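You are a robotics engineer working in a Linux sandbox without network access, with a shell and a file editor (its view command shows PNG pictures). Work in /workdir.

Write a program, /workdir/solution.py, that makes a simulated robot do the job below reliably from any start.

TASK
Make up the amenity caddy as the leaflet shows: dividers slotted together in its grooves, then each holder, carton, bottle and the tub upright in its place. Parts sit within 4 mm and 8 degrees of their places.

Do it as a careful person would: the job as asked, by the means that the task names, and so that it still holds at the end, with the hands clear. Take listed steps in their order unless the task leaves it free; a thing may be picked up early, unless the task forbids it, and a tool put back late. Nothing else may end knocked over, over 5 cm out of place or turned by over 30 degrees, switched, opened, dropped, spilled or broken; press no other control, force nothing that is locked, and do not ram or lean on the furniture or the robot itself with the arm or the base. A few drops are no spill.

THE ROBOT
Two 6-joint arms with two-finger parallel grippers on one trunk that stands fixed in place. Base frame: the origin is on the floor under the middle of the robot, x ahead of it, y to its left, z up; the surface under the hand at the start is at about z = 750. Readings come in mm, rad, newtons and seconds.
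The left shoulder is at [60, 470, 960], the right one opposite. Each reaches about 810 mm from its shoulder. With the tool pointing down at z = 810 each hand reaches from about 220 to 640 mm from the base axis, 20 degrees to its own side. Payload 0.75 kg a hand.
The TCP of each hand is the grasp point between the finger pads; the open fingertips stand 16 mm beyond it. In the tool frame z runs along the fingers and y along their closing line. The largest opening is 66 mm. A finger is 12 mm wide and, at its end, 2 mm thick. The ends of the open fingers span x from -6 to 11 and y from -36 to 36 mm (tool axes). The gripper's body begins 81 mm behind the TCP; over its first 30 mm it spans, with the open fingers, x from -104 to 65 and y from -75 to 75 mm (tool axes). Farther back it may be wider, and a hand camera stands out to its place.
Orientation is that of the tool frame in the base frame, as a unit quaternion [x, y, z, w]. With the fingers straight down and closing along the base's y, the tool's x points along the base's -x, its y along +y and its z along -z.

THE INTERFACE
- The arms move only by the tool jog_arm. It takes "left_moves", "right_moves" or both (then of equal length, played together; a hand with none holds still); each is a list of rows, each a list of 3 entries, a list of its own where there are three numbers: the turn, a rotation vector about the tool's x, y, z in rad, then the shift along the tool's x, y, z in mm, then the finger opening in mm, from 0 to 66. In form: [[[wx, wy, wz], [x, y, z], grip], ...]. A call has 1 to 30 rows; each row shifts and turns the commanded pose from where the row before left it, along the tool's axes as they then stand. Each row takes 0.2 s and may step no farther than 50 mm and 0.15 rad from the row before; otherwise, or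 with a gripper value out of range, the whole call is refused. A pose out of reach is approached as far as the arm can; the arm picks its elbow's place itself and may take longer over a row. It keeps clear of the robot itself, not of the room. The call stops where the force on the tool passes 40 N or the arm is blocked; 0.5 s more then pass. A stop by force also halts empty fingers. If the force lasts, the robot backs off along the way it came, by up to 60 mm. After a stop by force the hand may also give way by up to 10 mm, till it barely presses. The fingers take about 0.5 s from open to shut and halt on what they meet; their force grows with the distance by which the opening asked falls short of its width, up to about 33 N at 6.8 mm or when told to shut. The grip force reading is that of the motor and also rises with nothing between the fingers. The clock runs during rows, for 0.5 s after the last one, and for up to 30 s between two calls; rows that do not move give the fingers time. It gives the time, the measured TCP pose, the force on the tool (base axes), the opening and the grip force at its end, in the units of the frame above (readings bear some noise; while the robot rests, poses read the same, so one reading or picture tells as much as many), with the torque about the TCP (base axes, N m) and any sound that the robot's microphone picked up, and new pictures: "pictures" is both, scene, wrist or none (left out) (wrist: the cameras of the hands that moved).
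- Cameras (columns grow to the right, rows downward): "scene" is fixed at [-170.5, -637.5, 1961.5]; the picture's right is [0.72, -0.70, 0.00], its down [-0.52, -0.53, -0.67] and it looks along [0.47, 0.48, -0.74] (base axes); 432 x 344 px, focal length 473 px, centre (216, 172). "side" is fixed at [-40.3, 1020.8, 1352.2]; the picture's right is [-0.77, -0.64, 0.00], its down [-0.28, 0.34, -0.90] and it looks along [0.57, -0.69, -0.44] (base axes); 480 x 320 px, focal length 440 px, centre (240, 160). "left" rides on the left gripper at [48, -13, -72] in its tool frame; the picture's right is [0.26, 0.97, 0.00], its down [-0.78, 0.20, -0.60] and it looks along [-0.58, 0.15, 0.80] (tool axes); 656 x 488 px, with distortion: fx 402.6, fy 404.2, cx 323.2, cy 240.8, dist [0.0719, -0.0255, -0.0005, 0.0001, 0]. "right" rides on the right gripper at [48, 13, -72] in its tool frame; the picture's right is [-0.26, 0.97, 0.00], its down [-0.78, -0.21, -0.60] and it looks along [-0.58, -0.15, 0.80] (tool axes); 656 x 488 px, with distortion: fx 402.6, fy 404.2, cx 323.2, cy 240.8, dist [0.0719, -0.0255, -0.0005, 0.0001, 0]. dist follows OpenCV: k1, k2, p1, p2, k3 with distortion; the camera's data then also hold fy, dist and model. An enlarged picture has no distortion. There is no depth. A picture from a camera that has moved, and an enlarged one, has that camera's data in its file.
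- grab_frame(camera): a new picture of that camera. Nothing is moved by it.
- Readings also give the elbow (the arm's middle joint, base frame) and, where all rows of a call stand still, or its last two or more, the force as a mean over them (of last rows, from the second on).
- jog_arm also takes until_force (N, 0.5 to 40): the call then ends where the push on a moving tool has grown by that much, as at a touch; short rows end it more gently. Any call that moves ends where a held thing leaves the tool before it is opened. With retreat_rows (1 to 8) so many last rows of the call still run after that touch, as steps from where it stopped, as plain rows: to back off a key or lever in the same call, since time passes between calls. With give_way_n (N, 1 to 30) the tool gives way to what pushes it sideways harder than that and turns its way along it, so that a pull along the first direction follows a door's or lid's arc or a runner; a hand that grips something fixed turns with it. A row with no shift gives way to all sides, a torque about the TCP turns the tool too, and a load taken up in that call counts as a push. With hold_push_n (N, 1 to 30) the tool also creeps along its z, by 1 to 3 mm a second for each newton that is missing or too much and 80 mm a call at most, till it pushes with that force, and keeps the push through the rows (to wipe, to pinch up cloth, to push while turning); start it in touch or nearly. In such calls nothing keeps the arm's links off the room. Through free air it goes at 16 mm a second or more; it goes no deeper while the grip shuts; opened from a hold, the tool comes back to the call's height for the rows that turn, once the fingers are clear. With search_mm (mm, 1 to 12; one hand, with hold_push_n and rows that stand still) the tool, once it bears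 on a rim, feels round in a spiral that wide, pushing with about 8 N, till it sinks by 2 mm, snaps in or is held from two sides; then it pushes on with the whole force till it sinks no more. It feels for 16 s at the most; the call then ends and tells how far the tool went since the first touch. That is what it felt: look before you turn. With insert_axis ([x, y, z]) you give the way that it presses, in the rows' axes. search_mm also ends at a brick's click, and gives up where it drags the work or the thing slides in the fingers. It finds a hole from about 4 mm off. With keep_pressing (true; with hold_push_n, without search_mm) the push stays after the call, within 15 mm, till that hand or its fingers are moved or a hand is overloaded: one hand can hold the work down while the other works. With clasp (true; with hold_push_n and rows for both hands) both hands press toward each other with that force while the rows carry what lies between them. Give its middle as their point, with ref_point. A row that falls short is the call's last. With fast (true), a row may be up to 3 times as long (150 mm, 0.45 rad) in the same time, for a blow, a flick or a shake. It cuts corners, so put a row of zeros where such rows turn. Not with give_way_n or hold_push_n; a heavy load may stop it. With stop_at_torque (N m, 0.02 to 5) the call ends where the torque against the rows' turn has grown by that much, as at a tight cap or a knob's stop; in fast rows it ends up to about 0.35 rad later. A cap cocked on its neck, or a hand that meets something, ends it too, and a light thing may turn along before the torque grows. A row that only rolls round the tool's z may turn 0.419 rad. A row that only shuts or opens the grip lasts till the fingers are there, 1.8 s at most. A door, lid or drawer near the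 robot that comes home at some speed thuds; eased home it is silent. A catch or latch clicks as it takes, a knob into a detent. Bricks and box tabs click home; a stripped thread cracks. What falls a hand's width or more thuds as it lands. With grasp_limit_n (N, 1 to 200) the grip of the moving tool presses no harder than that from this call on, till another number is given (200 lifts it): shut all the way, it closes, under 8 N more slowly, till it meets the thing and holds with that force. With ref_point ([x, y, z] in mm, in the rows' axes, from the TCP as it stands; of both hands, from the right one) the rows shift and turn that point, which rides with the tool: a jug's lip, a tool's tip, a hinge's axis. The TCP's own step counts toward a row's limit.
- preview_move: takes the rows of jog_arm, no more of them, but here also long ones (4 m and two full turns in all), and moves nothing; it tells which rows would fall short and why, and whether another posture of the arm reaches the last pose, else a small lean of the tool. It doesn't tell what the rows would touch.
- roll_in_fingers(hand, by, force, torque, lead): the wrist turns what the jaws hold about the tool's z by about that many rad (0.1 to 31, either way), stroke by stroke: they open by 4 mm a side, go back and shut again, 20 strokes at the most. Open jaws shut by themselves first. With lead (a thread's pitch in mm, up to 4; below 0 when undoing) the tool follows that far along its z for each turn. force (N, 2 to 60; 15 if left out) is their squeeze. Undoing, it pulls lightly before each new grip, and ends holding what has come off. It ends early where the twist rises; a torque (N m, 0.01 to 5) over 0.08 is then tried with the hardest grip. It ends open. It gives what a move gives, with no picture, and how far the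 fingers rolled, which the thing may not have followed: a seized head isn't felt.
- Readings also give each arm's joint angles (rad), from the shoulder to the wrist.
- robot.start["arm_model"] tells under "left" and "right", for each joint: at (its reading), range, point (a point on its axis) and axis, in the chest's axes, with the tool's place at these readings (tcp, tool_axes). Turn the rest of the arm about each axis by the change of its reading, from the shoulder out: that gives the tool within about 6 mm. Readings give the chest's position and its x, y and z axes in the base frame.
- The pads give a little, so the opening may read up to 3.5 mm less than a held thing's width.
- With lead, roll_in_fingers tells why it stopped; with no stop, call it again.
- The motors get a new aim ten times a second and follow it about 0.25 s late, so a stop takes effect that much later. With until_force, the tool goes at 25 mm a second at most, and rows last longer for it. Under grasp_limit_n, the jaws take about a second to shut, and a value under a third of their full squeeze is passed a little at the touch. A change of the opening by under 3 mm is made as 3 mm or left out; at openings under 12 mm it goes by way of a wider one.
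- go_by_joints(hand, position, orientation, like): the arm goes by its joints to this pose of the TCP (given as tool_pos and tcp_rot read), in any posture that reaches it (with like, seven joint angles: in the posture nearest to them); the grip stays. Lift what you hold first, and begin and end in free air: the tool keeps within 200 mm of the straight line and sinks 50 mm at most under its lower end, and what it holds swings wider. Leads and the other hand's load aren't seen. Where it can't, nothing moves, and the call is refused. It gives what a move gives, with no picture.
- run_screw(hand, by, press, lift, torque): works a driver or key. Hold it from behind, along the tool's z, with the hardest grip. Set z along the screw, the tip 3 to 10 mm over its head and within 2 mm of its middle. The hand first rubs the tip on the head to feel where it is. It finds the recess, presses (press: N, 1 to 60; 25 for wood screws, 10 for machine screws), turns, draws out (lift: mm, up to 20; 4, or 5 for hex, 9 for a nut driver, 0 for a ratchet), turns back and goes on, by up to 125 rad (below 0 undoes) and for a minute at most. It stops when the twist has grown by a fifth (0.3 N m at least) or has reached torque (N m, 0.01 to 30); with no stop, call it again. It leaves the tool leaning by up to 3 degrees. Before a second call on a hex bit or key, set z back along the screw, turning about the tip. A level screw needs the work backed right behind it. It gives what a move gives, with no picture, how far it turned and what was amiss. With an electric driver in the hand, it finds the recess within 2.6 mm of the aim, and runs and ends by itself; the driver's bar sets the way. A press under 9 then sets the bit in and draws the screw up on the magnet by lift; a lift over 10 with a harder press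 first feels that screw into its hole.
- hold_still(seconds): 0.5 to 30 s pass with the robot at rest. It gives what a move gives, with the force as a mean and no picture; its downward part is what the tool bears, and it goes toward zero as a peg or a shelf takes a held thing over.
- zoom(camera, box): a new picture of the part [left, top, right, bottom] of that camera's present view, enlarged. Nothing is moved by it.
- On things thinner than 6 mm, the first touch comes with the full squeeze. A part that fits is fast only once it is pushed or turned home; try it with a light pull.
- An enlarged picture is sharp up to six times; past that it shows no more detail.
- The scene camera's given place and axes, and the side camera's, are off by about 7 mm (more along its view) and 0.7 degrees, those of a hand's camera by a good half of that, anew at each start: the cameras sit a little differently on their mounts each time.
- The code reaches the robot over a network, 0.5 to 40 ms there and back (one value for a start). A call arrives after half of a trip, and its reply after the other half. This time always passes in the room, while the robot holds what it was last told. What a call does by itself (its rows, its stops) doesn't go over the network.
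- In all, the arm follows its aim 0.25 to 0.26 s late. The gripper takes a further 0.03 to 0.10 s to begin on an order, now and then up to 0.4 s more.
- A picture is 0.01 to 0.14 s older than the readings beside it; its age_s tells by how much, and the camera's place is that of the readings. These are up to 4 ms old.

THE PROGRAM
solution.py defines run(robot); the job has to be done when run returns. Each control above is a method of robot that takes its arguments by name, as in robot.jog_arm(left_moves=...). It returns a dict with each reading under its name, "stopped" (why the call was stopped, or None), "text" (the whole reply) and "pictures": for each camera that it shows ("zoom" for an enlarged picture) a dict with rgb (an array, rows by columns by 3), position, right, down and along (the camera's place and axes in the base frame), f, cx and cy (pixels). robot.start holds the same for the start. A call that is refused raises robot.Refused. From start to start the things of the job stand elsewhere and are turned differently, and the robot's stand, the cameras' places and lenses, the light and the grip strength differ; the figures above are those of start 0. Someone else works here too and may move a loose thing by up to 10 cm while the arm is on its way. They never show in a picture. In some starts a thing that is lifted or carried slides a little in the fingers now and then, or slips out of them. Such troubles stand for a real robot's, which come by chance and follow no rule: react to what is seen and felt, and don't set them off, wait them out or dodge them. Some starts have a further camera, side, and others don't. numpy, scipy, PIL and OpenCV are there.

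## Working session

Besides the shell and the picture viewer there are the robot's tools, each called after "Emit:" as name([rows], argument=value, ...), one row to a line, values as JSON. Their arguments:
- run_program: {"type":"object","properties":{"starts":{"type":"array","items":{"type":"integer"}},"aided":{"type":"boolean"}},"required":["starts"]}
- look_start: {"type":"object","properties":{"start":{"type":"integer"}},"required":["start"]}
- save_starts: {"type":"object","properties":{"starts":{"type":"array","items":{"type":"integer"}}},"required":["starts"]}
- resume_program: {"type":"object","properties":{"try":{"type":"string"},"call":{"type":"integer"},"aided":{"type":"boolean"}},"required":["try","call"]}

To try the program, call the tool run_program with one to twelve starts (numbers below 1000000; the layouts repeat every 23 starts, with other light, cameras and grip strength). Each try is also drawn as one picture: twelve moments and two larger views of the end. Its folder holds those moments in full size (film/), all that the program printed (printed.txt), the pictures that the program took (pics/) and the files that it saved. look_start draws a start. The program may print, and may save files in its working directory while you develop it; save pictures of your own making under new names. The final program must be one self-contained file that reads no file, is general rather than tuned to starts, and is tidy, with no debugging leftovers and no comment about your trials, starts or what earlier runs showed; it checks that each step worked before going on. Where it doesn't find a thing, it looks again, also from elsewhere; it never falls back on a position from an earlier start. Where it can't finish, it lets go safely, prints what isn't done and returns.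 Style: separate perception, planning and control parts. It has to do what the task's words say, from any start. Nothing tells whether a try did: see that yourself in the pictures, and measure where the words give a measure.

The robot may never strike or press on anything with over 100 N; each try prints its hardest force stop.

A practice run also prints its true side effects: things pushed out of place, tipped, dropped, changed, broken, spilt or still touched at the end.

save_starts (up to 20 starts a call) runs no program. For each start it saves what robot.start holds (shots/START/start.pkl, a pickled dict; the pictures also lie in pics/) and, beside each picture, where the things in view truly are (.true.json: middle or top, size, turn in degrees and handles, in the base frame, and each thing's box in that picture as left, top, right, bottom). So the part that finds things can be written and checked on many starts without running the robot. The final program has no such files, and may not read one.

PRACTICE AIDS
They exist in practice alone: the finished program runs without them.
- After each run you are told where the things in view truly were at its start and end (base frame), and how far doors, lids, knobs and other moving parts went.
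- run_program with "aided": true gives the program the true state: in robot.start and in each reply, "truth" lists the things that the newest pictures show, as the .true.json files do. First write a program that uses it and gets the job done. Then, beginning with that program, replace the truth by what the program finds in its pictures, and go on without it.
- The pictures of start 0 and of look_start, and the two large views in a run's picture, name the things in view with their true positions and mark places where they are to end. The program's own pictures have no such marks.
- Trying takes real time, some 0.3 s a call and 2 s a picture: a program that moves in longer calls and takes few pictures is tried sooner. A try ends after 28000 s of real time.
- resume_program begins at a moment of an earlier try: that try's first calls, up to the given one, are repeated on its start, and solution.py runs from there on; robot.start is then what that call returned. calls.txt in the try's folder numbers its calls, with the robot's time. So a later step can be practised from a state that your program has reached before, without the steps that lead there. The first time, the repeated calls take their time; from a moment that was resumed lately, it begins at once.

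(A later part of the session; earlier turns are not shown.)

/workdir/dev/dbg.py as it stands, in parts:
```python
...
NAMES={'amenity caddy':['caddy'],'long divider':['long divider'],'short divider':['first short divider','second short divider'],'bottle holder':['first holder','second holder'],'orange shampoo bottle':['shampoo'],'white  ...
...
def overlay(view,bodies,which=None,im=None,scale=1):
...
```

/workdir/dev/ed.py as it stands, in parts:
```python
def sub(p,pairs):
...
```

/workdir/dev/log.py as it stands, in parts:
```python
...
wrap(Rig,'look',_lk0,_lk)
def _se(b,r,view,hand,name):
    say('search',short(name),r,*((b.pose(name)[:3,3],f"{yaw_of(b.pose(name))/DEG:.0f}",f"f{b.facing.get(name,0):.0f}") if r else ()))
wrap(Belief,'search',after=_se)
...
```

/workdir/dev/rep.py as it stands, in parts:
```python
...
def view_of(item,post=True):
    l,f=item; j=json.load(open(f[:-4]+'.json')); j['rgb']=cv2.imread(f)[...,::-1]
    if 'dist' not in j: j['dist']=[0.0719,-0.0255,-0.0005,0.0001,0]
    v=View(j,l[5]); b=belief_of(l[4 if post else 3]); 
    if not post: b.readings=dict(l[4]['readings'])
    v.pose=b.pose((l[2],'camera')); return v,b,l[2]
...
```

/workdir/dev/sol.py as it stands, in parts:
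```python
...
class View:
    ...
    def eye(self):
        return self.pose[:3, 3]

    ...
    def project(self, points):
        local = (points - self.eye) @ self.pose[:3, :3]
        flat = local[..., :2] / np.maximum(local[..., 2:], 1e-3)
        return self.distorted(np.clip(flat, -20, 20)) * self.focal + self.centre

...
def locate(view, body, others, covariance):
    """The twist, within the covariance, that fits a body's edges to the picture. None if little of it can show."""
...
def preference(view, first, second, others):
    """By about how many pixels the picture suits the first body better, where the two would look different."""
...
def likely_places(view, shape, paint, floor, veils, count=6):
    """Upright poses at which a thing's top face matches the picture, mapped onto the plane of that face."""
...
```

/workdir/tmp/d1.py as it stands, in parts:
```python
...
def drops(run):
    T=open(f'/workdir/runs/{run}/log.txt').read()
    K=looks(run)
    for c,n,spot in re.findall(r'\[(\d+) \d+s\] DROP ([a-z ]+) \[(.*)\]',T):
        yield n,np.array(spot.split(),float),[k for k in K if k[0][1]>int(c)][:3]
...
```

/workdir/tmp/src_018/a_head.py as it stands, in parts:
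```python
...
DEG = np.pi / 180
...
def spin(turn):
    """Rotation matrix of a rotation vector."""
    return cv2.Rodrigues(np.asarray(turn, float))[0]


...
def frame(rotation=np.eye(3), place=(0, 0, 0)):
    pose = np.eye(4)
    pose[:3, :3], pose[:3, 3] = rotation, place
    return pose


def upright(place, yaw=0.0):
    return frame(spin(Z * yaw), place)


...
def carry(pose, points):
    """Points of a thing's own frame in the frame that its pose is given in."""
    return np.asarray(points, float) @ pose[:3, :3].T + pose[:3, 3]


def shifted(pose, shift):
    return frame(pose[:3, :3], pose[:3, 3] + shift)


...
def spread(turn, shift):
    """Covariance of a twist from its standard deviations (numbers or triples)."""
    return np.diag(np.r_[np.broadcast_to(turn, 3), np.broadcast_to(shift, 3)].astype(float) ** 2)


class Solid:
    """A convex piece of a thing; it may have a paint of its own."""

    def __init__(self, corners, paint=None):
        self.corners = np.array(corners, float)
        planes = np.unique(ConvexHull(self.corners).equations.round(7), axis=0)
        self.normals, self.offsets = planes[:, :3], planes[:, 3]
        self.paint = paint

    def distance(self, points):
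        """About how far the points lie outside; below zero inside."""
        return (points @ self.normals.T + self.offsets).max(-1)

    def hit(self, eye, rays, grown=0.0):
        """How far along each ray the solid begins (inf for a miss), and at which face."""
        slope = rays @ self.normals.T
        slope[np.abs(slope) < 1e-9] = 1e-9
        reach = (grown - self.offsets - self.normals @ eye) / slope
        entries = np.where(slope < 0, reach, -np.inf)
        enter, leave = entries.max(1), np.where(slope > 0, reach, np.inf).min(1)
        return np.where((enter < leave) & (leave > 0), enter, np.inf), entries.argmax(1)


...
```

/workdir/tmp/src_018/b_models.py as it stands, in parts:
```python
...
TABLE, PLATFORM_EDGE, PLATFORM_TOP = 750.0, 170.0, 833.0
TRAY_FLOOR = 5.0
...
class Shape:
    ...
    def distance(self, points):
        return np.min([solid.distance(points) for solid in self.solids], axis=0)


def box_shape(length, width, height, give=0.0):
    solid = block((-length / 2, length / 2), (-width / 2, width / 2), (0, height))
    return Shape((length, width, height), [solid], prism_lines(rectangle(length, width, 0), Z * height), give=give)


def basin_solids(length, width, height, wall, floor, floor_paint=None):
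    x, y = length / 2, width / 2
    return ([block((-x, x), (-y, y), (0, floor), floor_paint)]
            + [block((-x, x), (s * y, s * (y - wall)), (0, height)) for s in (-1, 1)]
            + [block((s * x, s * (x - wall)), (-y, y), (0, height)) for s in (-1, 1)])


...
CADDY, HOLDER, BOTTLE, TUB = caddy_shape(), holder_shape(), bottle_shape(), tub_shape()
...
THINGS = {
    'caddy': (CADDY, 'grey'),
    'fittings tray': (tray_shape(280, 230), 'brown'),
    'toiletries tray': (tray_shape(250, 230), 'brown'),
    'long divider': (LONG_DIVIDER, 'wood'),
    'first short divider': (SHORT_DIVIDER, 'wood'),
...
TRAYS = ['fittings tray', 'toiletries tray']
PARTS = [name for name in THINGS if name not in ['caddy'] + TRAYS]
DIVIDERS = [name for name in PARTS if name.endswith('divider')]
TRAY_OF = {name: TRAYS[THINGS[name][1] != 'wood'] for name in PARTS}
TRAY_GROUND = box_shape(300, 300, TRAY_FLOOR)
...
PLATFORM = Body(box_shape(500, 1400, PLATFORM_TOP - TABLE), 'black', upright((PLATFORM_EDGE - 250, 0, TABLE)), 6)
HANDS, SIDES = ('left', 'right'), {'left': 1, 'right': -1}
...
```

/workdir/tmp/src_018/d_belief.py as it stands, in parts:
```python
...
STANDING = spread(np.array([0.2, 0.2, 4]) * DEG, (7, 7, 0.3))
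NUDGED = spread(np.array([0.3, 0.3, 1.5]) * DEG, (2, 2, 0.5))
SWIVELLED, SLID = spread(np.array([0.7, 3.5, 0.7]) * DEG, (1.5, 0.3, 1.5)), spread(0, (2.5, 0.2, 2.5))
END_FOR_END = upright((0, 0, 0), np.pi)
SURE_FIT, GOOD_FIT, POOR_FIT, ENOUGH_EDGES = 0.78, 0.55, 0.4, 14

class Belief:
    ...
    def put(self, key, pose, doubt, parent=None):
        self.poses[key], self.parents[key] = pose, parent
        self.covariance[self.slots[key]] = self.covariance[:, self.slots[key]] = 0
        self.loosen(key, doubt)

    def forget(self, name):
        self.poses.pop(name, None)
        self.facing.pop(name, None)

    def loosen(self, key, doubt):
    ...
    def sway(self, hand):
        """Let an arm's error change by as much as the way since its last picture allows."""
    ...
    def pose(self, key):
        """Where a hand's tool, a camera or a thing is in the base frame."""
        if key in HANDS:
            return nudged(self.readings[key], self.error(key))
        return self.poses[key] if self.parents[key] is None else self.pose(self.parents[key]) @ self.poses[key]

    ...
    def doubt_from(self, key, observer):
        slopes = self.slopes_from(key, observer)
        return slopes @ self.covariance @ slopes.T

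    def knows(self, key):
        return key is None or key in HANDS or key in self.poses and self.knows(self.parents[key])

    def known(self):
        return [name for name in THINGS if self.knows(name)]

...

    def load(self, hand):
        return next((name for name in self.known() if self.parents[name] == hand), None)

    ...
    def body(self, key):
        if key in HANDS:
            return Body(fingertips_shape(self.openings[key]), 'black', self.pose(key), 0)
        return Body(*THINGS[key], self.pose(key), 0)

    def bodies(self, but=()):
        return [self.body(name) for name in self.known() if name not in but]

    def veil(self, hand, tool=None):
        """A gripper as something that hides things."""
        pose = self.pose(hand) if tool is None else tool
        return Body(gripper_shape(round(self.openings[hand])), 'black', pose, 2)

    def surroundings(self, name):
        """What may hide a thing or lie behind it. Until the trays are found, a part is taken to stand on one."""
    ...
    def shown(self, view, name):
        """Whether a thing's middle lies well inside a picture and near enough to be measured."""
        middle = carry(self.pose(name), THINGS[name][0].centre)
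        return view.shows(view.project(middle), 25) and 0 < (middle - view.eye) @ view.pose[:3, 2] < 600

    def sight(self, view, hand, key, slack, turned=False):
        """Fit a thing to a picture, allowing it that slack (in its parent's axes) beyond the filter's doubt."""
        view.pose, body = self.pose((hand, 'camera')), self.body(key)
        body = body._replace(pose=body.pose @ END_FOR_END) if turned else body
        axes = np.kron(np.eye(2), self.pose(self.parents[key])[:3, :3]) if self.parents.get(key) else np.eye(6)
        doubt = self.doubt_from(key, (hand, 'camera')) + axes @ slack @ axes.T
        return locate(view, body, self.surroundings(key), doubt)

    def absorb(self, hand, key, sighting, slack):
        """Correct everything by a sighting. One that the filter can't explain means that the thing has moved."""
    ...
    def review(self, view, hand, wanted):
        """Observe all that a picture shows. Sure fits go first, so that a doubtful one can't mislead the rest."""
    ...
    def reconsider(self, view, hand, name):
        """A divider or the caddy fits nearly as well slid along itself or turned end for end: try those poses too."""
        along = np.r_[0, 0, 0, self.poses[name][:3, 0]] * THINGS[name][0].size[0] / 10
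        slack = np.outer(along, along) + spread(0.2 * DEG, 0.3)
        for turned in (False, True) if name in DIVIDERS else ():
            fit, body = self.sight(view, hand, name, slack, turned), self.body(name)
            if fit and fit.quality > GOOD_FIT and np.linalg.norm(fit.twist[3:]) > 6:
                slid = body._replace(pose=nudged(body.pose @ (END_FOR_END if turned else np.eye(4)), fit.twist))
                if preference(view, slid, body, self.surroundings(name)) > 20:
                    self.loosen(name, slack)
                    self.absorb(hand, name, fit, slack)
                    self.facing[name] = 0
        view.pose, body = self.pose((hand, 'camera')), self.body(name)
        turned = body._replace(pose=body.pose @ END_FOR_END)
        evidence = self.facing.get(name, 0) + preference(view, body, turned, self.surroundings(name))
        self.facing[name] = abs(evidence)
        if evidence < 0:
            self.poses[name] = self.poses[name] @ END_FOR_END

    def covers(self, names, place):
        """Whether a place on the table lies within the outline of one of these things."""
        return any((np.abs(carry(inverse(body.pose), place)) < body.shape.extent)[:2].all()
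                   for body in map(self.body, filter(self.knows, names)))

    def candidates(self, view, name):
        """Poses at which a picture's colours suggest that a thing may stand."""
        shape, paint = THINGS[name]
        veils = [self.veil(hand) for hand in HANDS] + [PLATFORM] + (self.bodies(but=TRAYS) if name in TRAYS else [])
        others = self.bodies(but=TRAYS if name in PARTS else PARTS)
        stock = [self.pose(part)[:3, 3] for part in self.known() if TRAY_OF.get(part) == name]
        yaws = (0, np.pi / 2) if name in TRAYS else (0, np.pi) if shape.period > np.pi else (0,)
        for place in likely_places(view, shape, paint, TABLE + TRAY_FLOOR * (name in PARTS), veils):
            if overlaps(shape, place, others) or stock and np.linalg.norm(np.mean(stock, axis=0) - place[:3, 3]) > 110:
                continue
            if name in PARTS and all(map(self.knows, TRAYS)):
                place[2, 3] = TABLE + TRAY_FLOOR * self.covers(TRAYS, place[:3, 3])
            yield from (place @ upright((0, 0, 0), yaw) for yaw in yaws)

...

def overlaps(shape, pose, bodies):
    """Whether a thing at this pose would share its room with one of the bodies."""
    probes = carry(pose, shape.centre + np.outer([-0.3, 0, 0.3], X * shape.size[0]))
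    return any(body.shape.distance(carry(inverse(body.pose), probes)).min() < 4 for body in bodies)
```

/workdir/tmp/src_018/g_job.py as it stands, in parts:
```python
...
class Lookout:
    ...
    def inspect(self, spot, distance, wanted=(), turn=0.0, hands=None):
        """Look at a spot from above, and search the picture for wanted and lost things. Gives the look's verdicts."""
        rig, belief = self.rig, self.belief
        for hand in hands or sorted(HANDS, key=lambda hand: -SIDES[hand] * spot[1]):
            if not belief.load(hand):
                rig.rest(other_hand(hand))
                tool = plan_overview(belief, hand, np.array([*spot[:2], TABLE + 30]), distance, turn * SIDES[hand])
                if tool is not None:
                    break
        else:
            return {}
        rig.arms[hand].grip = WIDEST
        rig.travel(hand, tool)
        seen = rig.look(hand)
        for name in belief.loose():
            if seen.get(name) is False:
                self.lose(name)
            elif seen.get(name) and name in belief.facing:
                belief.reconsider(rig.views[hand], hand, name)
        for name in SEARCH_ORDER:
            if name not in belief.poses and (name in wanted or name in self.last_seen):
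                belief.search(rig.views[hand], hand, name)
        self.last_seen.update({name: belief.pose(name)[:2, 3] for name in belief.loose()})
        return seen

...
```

View /workdir/tmp/a.jpg

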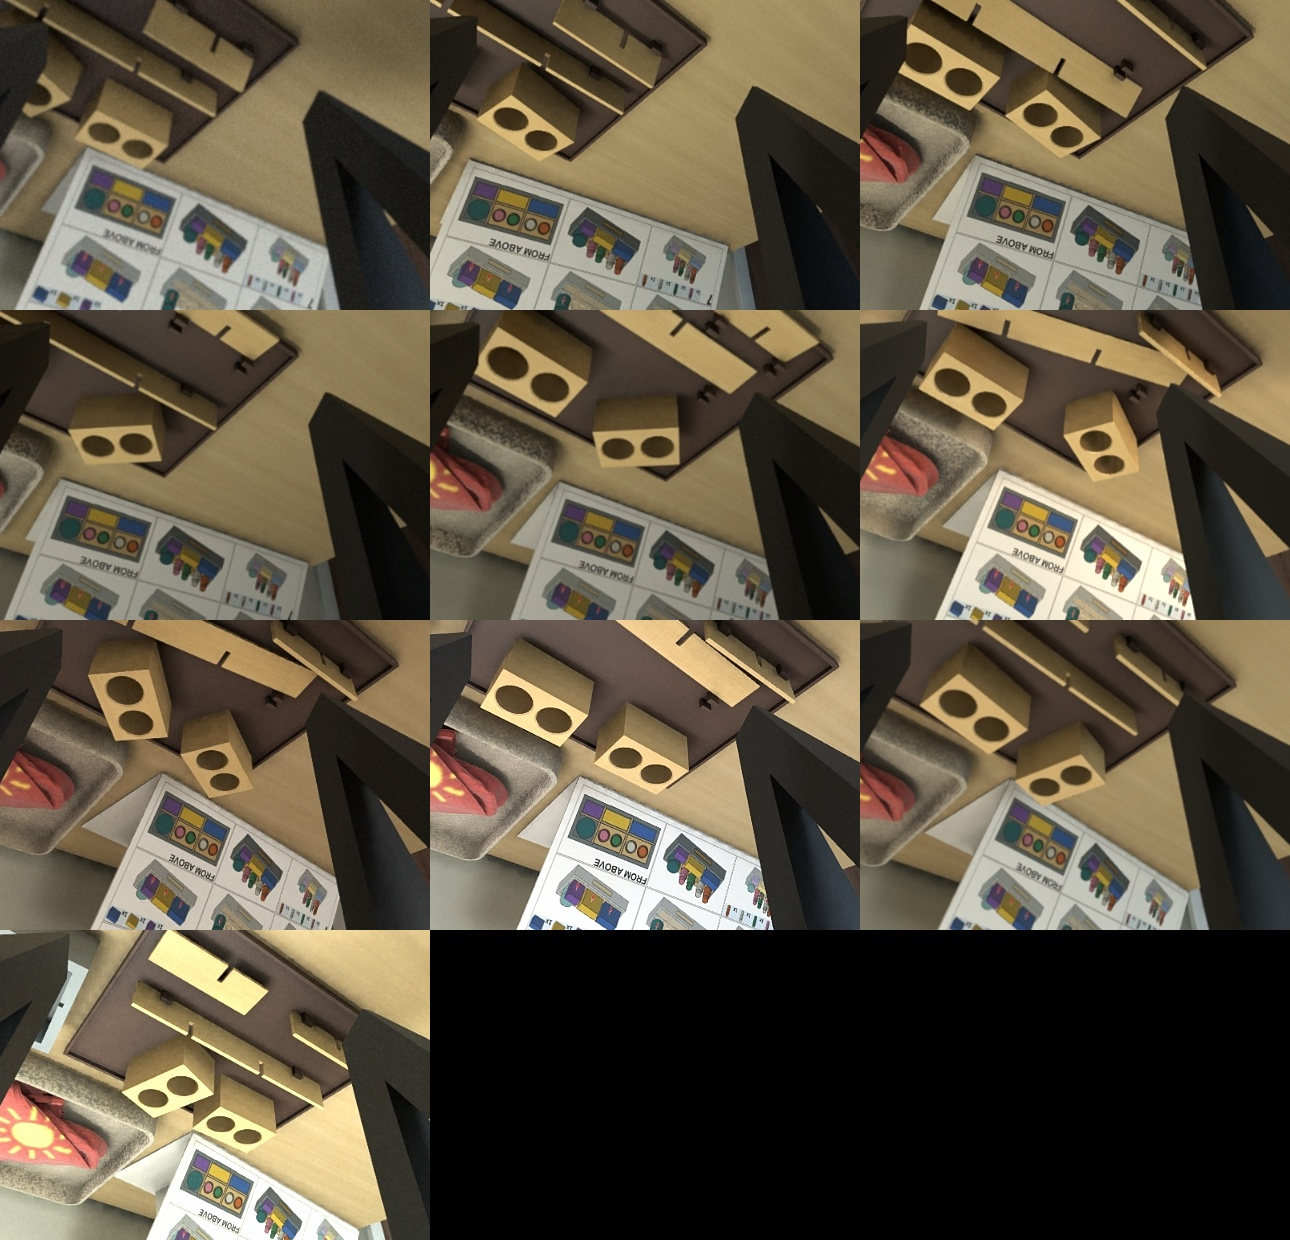

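```bash
cd /workdir && python3 - <<'E'
import sys; sys.path.insert(0,'dev')
from ed import sub
sub('a_head.py',[("class Solid:",'''def in_axes(pose, covariance):
    """A covariance that is given in a pose's own axes, in the axes of its parent."""
    axes = np.kron(np.eye(2), pose[:3, :3])
    return axes @ covariance @ axes.T


class Solid:''')])
sub('b_models.py',[('''        return np.min([solid.distance(points) for solid in self.solids], axis=0)

''','''        return np.min([solid.distance(points) for solid in self.solids], axis=0)

    def turned(self, turn):
        """The pose after a turn about its middle."""
        return frame(spin(turn), self.centre - spin(turn) @ self.centre)

'''),
('''def basin_solids(''','''def ways_to_lie(shape):
    """For each side that a thing may fall on: the box that it then fills, and its pose in that box's frame."""
    for axis in (X, Y) if shape.period else (Y,):
        size = np.abs(spin(axis * np.pi / 2) @ shape.size)
        if size[2] < 2 * size[:2].min():
            yield box_shape(*size), shifted(shape.turned(axis * np.pi / 2), Z * size[2] / 2 - shape.centre)


def basin_solids('''),
("TRAY_OF = {","""# Only the parts whose outline tells their top from their foot can be set upright again after a fall.
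RIGHTABLE = DIVIDERS + [name for name in PARTS if THINGS[name][0] in (HOLDER, BOTTLE)]
TRAY_OF = {""")])
sub('d_belief.py',[
("NUDGED = ","TOPPLED = spread(np.array([20, 4, 5]) * DEG, 7)\nNUDGED = "),
("END_FOR_END = upright((0, 0, 0), np.pi)\n","END_FOR_END, HALF_TURNS = upright((0, 0, 0), np.pi), np.pi * np.array([0 * Z, Z, X, Y])\n"),
("""        axes = np.kron(np.eye(2), self.pose(self.parents[key])[:3, :3]) if self.parents.get(key) else np.eye(6)
        doubt = self.doubt_from(key, (hand, 'camera')) + axes @ slack @ axes.T
        return locate(view, body, self.surroundings(key), doubt)
""","""        slack = in_axes(self.pose(self.parents[key]), slack) if self.parents.get(key) else slack
        return locate(view, body, self.surroundings(key), self.doubt_from(key, (hand, 'camera')) + slack)
"""),
('''    def load(self, hand):''','''    def stands(self, name):
        return self.pose(name)[2, 2] > 0.95

    def load(self, hand):'''),
('''"""A divider or the caddy fits nearly as well slid along itself or turned end for end: try those poses too."""''',
 '''"""Some things fit nearly as well slid along themselves, end for end or, once toppled, upside down."""'''),
("                    self.facing[name] = 0\n","                    self.facing.pop(name, None)\n"),
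(("        turned = body._replace(pose=body.pose @ END_FOR_END)\n        evidence","    def covers("),
"""        turns = [body.shape.turned(turn) for turn in HALF_TURNS[:2 if self.stands(name) else 4]]
        evidence = self.facing.get(name, np.zeros(4))
        for index, turn in enumerate(turns[1:], 1):
            evidence[index] += preference(view, body._replace(pose=body.pose @ turn), body, self.surroundings(name))
        best = evidence[:len(turns)].argmax()
        self.poses[name], self.facing[name] = self.poses[name] @ turns[best], evidence[np.arange(4) ^ best]

"""),
(("    def candidates(","def overlaps("),'''    def candidates(self, view, name, shape):
        """Poses at which a picture's colours suggest that a thing may stand, if it looks like that shape."""
        veils = [self.veil(hand) for hand in HANDS] + [PLATFORM] + (self.bodies(but=TRAYS) if name in TRAYS else [])
        others = self.bodies(but=TRAYS if name in PARTS else PARTS)
        stock = [self.pose(part)[:3, 3] for part in self.known() if TRAY_OF.get(part) == name]
        two_ended = shape.period > np.pi or shape is not THINGS[name][0]
        yaws = (0, np.pi / 2) if name in TRAYS else (0, np.pi) if two_ended else (0,)
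        for place in likely_places(view, shape, THINGS[name][1], TABLE + TRAY_FLOOR * (name in PARTS), veils):
            if overlaps(shape, place, others) or stock and np.linalg.norm(np.mean(stock, axis=0) - place[:3, 3]) > 110:
                continue
            if name in PARTS and all(map(self.knows, TRAYS)):
                place[2, 3] = TABLE + TRAY_FLOOR * self.covers(TRAYS, place[:3, 3])
            yield from (place @ upright((0, 0, 0), yaw) for yaw in yaws)

    def best_fit(self, view, hand, name, guesses):
        """Of some guesses (a pose and its doubt) the one that fits a picture best: the fit, its sighting, the guess."""
        best = 0, None, None
        for guess in guesses:
            self.put(name, *guess)
            sighting = self.sight(view, hand, name, NUDGED) if self.shown(view, name) else None
            if sighting and sighting.count >= ENOUGH_EDGES * (2 if name in PARTS else 5) and sighting.quality > best[0]:
                best = sighting.quality, sighting, guess
            if best[0] > 0.93:
                break
        self.forget(name)
        return best

    def search(self, view, hand, name, may_have_fallen=False):
        """Look for a thing all over a picture. True if it is found."""
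        view.pose, shape = self.pose((hand, 'camera')), THINGS[name][0]
        places, doubt = list(self.candidates(view, name, shape)), STANDING * (1 if name in PARTS else 4)
        quality, sighting, guess = self.best_fit(view, hand, name, [(place, doubt) for place in places])
        if may_have_fallen and name in RIGHTABLE and quality < 0.88:
            guesses = [(place @ lying, in_axes(place, TOPPLED))
                       for box, lying in ways_to_lie(shape) for place in self.candidates(view, name, box)]
            guesses += [(place, in_axes(place, TOPPLED)) for place in places if name in DIVIDERS]
            fallen = self.best_fit(view, hand, name, guesses)
            if fallen[0] > max(quality + 0.05, 0.7):
                quality, sighting, guess = fallen
        if quality < (0.62 if name in PARTS else 0.7):
            return False
        self.put(name, guess[0], guess[1] + spread((0, 0, 30 * DEG * (shape.period > 0)), (200, 200, 0)))
        self.absorb(hand, name, sighting, NUDGED)
        if shape.period > np.pi or not self.stands(name):
            self.reconsider(view, hand, name)
        return True


''')])
sub('g_job.py',[("belief.search(rig.views[hand], hand, name)","belief.search(rig.views[hand], hand, name, may_have_fallen=name in self.last_seen)")])
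E
sed -i 's/^def _se(b,r,view,hand,name):/def _se(b,r,view,hand,name,**k):/; s/f"f{b.facing.get(name,0):.0f}"/f"t{np.degrees(np.arccos(np.clip(b.pose(name)[2,2],-1,1))):.0f}",b.facing.get(name,"")/' dev/log.py
./build.sh
cat > tmp/d2.py <<'E'
import sys; sys.path.insert(0,'/workdir/dev'); sys.path.insert(0,'/workdir/tmp')
from rep import *
import d1
def fix(b): b.facing={k:(np.array([0.,-v,0,0]) if np.ndim(v)==0 else v) for k,v in b.facing.items()}; return b
def desc(b,n):
    p=b.pose(n); c=carry(p,THINGS[n][0].centre); d=np.sqrt(np.diag(b.doubt_from(n,'fittings tray' if b.knows('fittings tray') else n)))
    return f"{c.round(0)} tilt {np.degrees(np.arccos(p[2,2])):.0f} z{p[:2,2].round(1)} x{p[:2,0].round(1)} sd {(d[:3]/DEG).round(0)} f{(b.facing[n]-b.facing[n][0]).round(0) if n in b.facing else ''}"
ims=[]
for run in sorted(os.listdir('/workdir/runs')):
    if not run.startswith(sys.argv[1]): continue
    for n,spot,K in d1.drops(run):
        if not(sys.argv[2] in n or sys.argv[2]=='bottle' and THINGS[n][0] is BOTTLE): continue
        t=[t for t in K[2][2] if n in NAMES.get(t['name'],[])]
        if t: t=min(t,key=lambda t:np.linalg.norm(np.array(t['centre'][:2])-spot[:2])); print('==',run,n,t['centre'],t['yaw'],t['tilt'])
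        b=None
        for e,f,_ in K:
            v,b0,h=view_of((e,f)); t0=time.time()
            if b is None or not b.knows(n): b=fix(b0); r=b.search(v,h,n,True); tag='search'
            else:
                b.readings=b0.readings; b.openings=b0.openings; b.sway(h); r=b.review(v,h,[]).get(n); tag='review'
                if r: b.reconsider(v,h,n)
                elif r is False: b.forget(n); r=b.search(v,h,n,True); tag='LOST, search'
            q=b.sight(v,h,n,NUDGED) if b.knows(n) else None
            print('  ',tag,r,desc(b,n) if b.knows(n) else '',q and f'q{q.quality:.2f}/{q.count:.0f}',f'{time.time()-t0:.1f}s')
        if b.knows(n):
            v.pose=b.pose((h,'camera')); im=overlay(v,[b.body(n)]+b.surroundings(n),[0]); c=np.clip(v.project(carry(b.pose(n),THINGS[n][0].centre)).astype(int),(160,110),(496,378)); ims.append(im[c[1]-110:c[1]+110,c[0]-160:c[0]+160])
while len(ims)%4: ims.append(ims[0]*0)
cv2.imwrite('/workdir/tmp/a.jpg',np.vstack([np.hstack(ims[i:i+4]) for i in range(0,len(ims),4)]))
E
OMP_NUM_THREADS=1 python3 tmp/d2.py 019 divider
```

```text
== 019_start0 first short divider [408.0, 354.0, 780.0] -90.0 28
   search True [418. 353. 774.] tilt 35 z[ 0.6 -0. ] x[ 0. -1.] sd [3. 3. 2.] f[  0. -19.  -8.  -9.] q0.95/82 1.6s
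   review True [414. 351. 780.] tilt 35 z[ 0.6 -0. ] x[-0. -1.] sd [2. 2. 1.] f[  0. -72. -54. -50.] q0.99/87 0.3s
   review True [413. 351. 780.] tilt 35 z[ 0.6 -0. ] x[-0. -1.] sd [1. 1. 1.] f[   0. -105.  -72.  -73.] q0.93/89 0.4s
== 019_start12 second short divider [463.0, 455.0, 780.0] -92.0 21
   search True [471. 456. 776.] tilt 20 z[ 0.3 -0. ] x[-0. -1.] sd [2. 2. 1.] f[  0. -55. -55. -61.] q0.92/81 1.3s
   review True [467. 456. 779.] tilt 19 z[ 0.3 -0. ] x[-0. -1.] sd [1. 1. 1.] f[   0. -133. -143. -153.] q0.98/87 0.3s
   review True [467. 456. 780.] tilt 19 z[ 0.3 -0. ] x[-0. -1.] sd [1. 1. 0.] f[   0. -203. -217. -236.] q0.96/89 0.4s
== 019_start12 long divider [542.0, 385.0, 767.0] -90.0 49
   search True [542. 385. 768.] tilt 43 z[ 0.7 -0. ] x[ 0. -1.] sd [2. 4. 1.] f[  0. -23. -49. -44.] q0.87/118 4.8s
   review True [541. 357. 768.] tilt 44 z[0.7 0. ] x[0. 1.] sd [1. 2. 1.] f[  0. -42. -60. -54.] q0.65/118 0.6s
   review True [541. 385. 768.] tilt 45 z[0.7 0. ] x[ 0. -1.] sd [0. 2. 0.] f[   0. -202. -237. -219.] q0.95/169 0.8s
== 019_start19 second short divider [427.0, 499.0, 761.0] -89.0 76
   search True [433. 497. 761.] tilt 79 z[-1. -0.] x[ 0. -1.] sd [2. 1. 1.] f[  0. -26. -26. -29.] q0.85/88 1.8s
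   review True [432. 497. 764.] tilt 79 z[-1. -0.] x[ 0. -1.] sd [1. 1. 1.] f[  0. -74. -78. -79.] q0.79/89 0.4s
   review True [433. 497. 763.] tilt 79 z[-1. -0.] x[ 0. -1.] sd [1. 1. 0.] f[   0. -156. -157. -167.] q0.75/89 0.4s
== 019_start19 long divider [481.0, 420.0, 760.0] -90.0 90
   search True [489. 418. 760.] tilt 91 z[-1.  0.] x[-0. -1.] sd [1. 2. 1.] f[  0. -67. -79. -75.] q0.95/128 3.1s
   review True [488. 418. 761.] tilt 91 z[-1.  0.] x[-0. -1.] sd [1. 1. 0.] f[   0. -187. -200. -199.] q0.89/131 0.6s
   review True [488. 418. 761.] tilt 91 z[-1.  0.] x[-0. -1.] sd [0. 1. 0.] f[   0. -431. -455. -438.] q0.88/128 0.8s
== 019_start2 long divider [466.0, 333.0, 757.0] -71.0 90
   search True [466. 332. 757.] tilt 51 z[0.7 0.2] x[ 0.3 -1. ] sd [2. 4. 1.] f[  0. -81. -23. -19.] q0.90/117 4.0s
   review True [467. 332. 756.] tilt 54 z[0.8 0.2] x[ 0.3 -1. ] sd [1. 3. 1.] f[   0. -177.  -53.  -52.] q0.92/119 0.6s
   review True [467. 332. 756.] tilt 54 z[0.8 0.2] x[ 0.3 -1. ] sd [1. 2. 0.] f[   0. -352. -137. -127.] q0.95/105 0.7s
== 019_start20 long divider [455.0, 373.0, 766.0] -83.0 90
   search True [452. 375. 762.] tilt 50 z[0.8 0.1] x[ 0.2 -1. ] sd [2. 4. 1.] f[  0. -83. -59. -52.] q0.83/133 3.1s
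   review True [452. 376. 762.] tilt 52 z[0.8 0.1] x[ 0.1 -1. ] sd [1. 3. 1.] f[   0. -189. -132. -121.] q0.81/138 0.8s
   review True [452. 375. 762.] tilt 53 z[0.8 0.1] x[ 0.1 -1. ] sd [1. 2. 0.] f[   0. -362. -281. -244.] q0.77/138 0.7s
== 019_start31 long divider [432.0, 371.0, 757.0] -93.0 90
   search True [432. 371. 759.] tilt 90 z[-1.   0.1] x[-0.1 -1. ] sd [1. 2. 1.] f[   0.  -97. -127. -123.] q0.97/96 3.6s
   review True [432. 371. 758.] tilt 90 z[-1.   0.1] x[-0.1 -1. ] sd [1. 1. 0.] f[   0. -196. -254. -253.] q0.95/89 0.5s
   review True [432. 371. 758.] tilt 89 z[-1.   0.1] x[-0.1 -1. ] sd [0. 1. 0.] f[   0. -453. -538. -523.] q0.90/104 0.7s
== 019_start4 long divider [451.0, 410.0, 775.0] -91.0 2
   search True [465. 415. 772.] tilt 0 z[-0. -0.] x[-0.1 -1. ] sd [0. 0. 0.] f[  0. -60.   0.   0.] q0.97/170 1.6s
   review True [464. 416. 772.] tilt 0 z[-0.  0.] x[-0.1 -1. ] sd [0. 0. 0.] f[   0. -160.    0.    0.] q0.91/170 0.6s
   review True [464. 416. 772.] tilt 0 z[-0.  0.] x[-0.1 -1. ] sd [0. 0. 0.] f[   0. -256.    0.    0.] q0.90/166 0.6s
== 019_start7 first short divider [404.0, 265.0, 770.0] -89.0 90
   search True [410. 264. 762.] tilt 91 z[1. 0.] x[ 0. -1.] sd [2. 2. 2.] f[  0. -47. -38. -41.] q0.83/83 1.8s
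   review True [406. 263. 767.] tilt 91 z[1. 0.] x[ 0. -1.] sd [1. 1. 1.] f[   0. -100.  -85.  -87.] q0.78/89 0.3s
   review True [404. 264. 769.] tilt 90 z[1. 0.] x[ 0. -1.] sd [1. 1. 0.] f[   0. -167. -147. -152.] q0.67/89 0.6s
```

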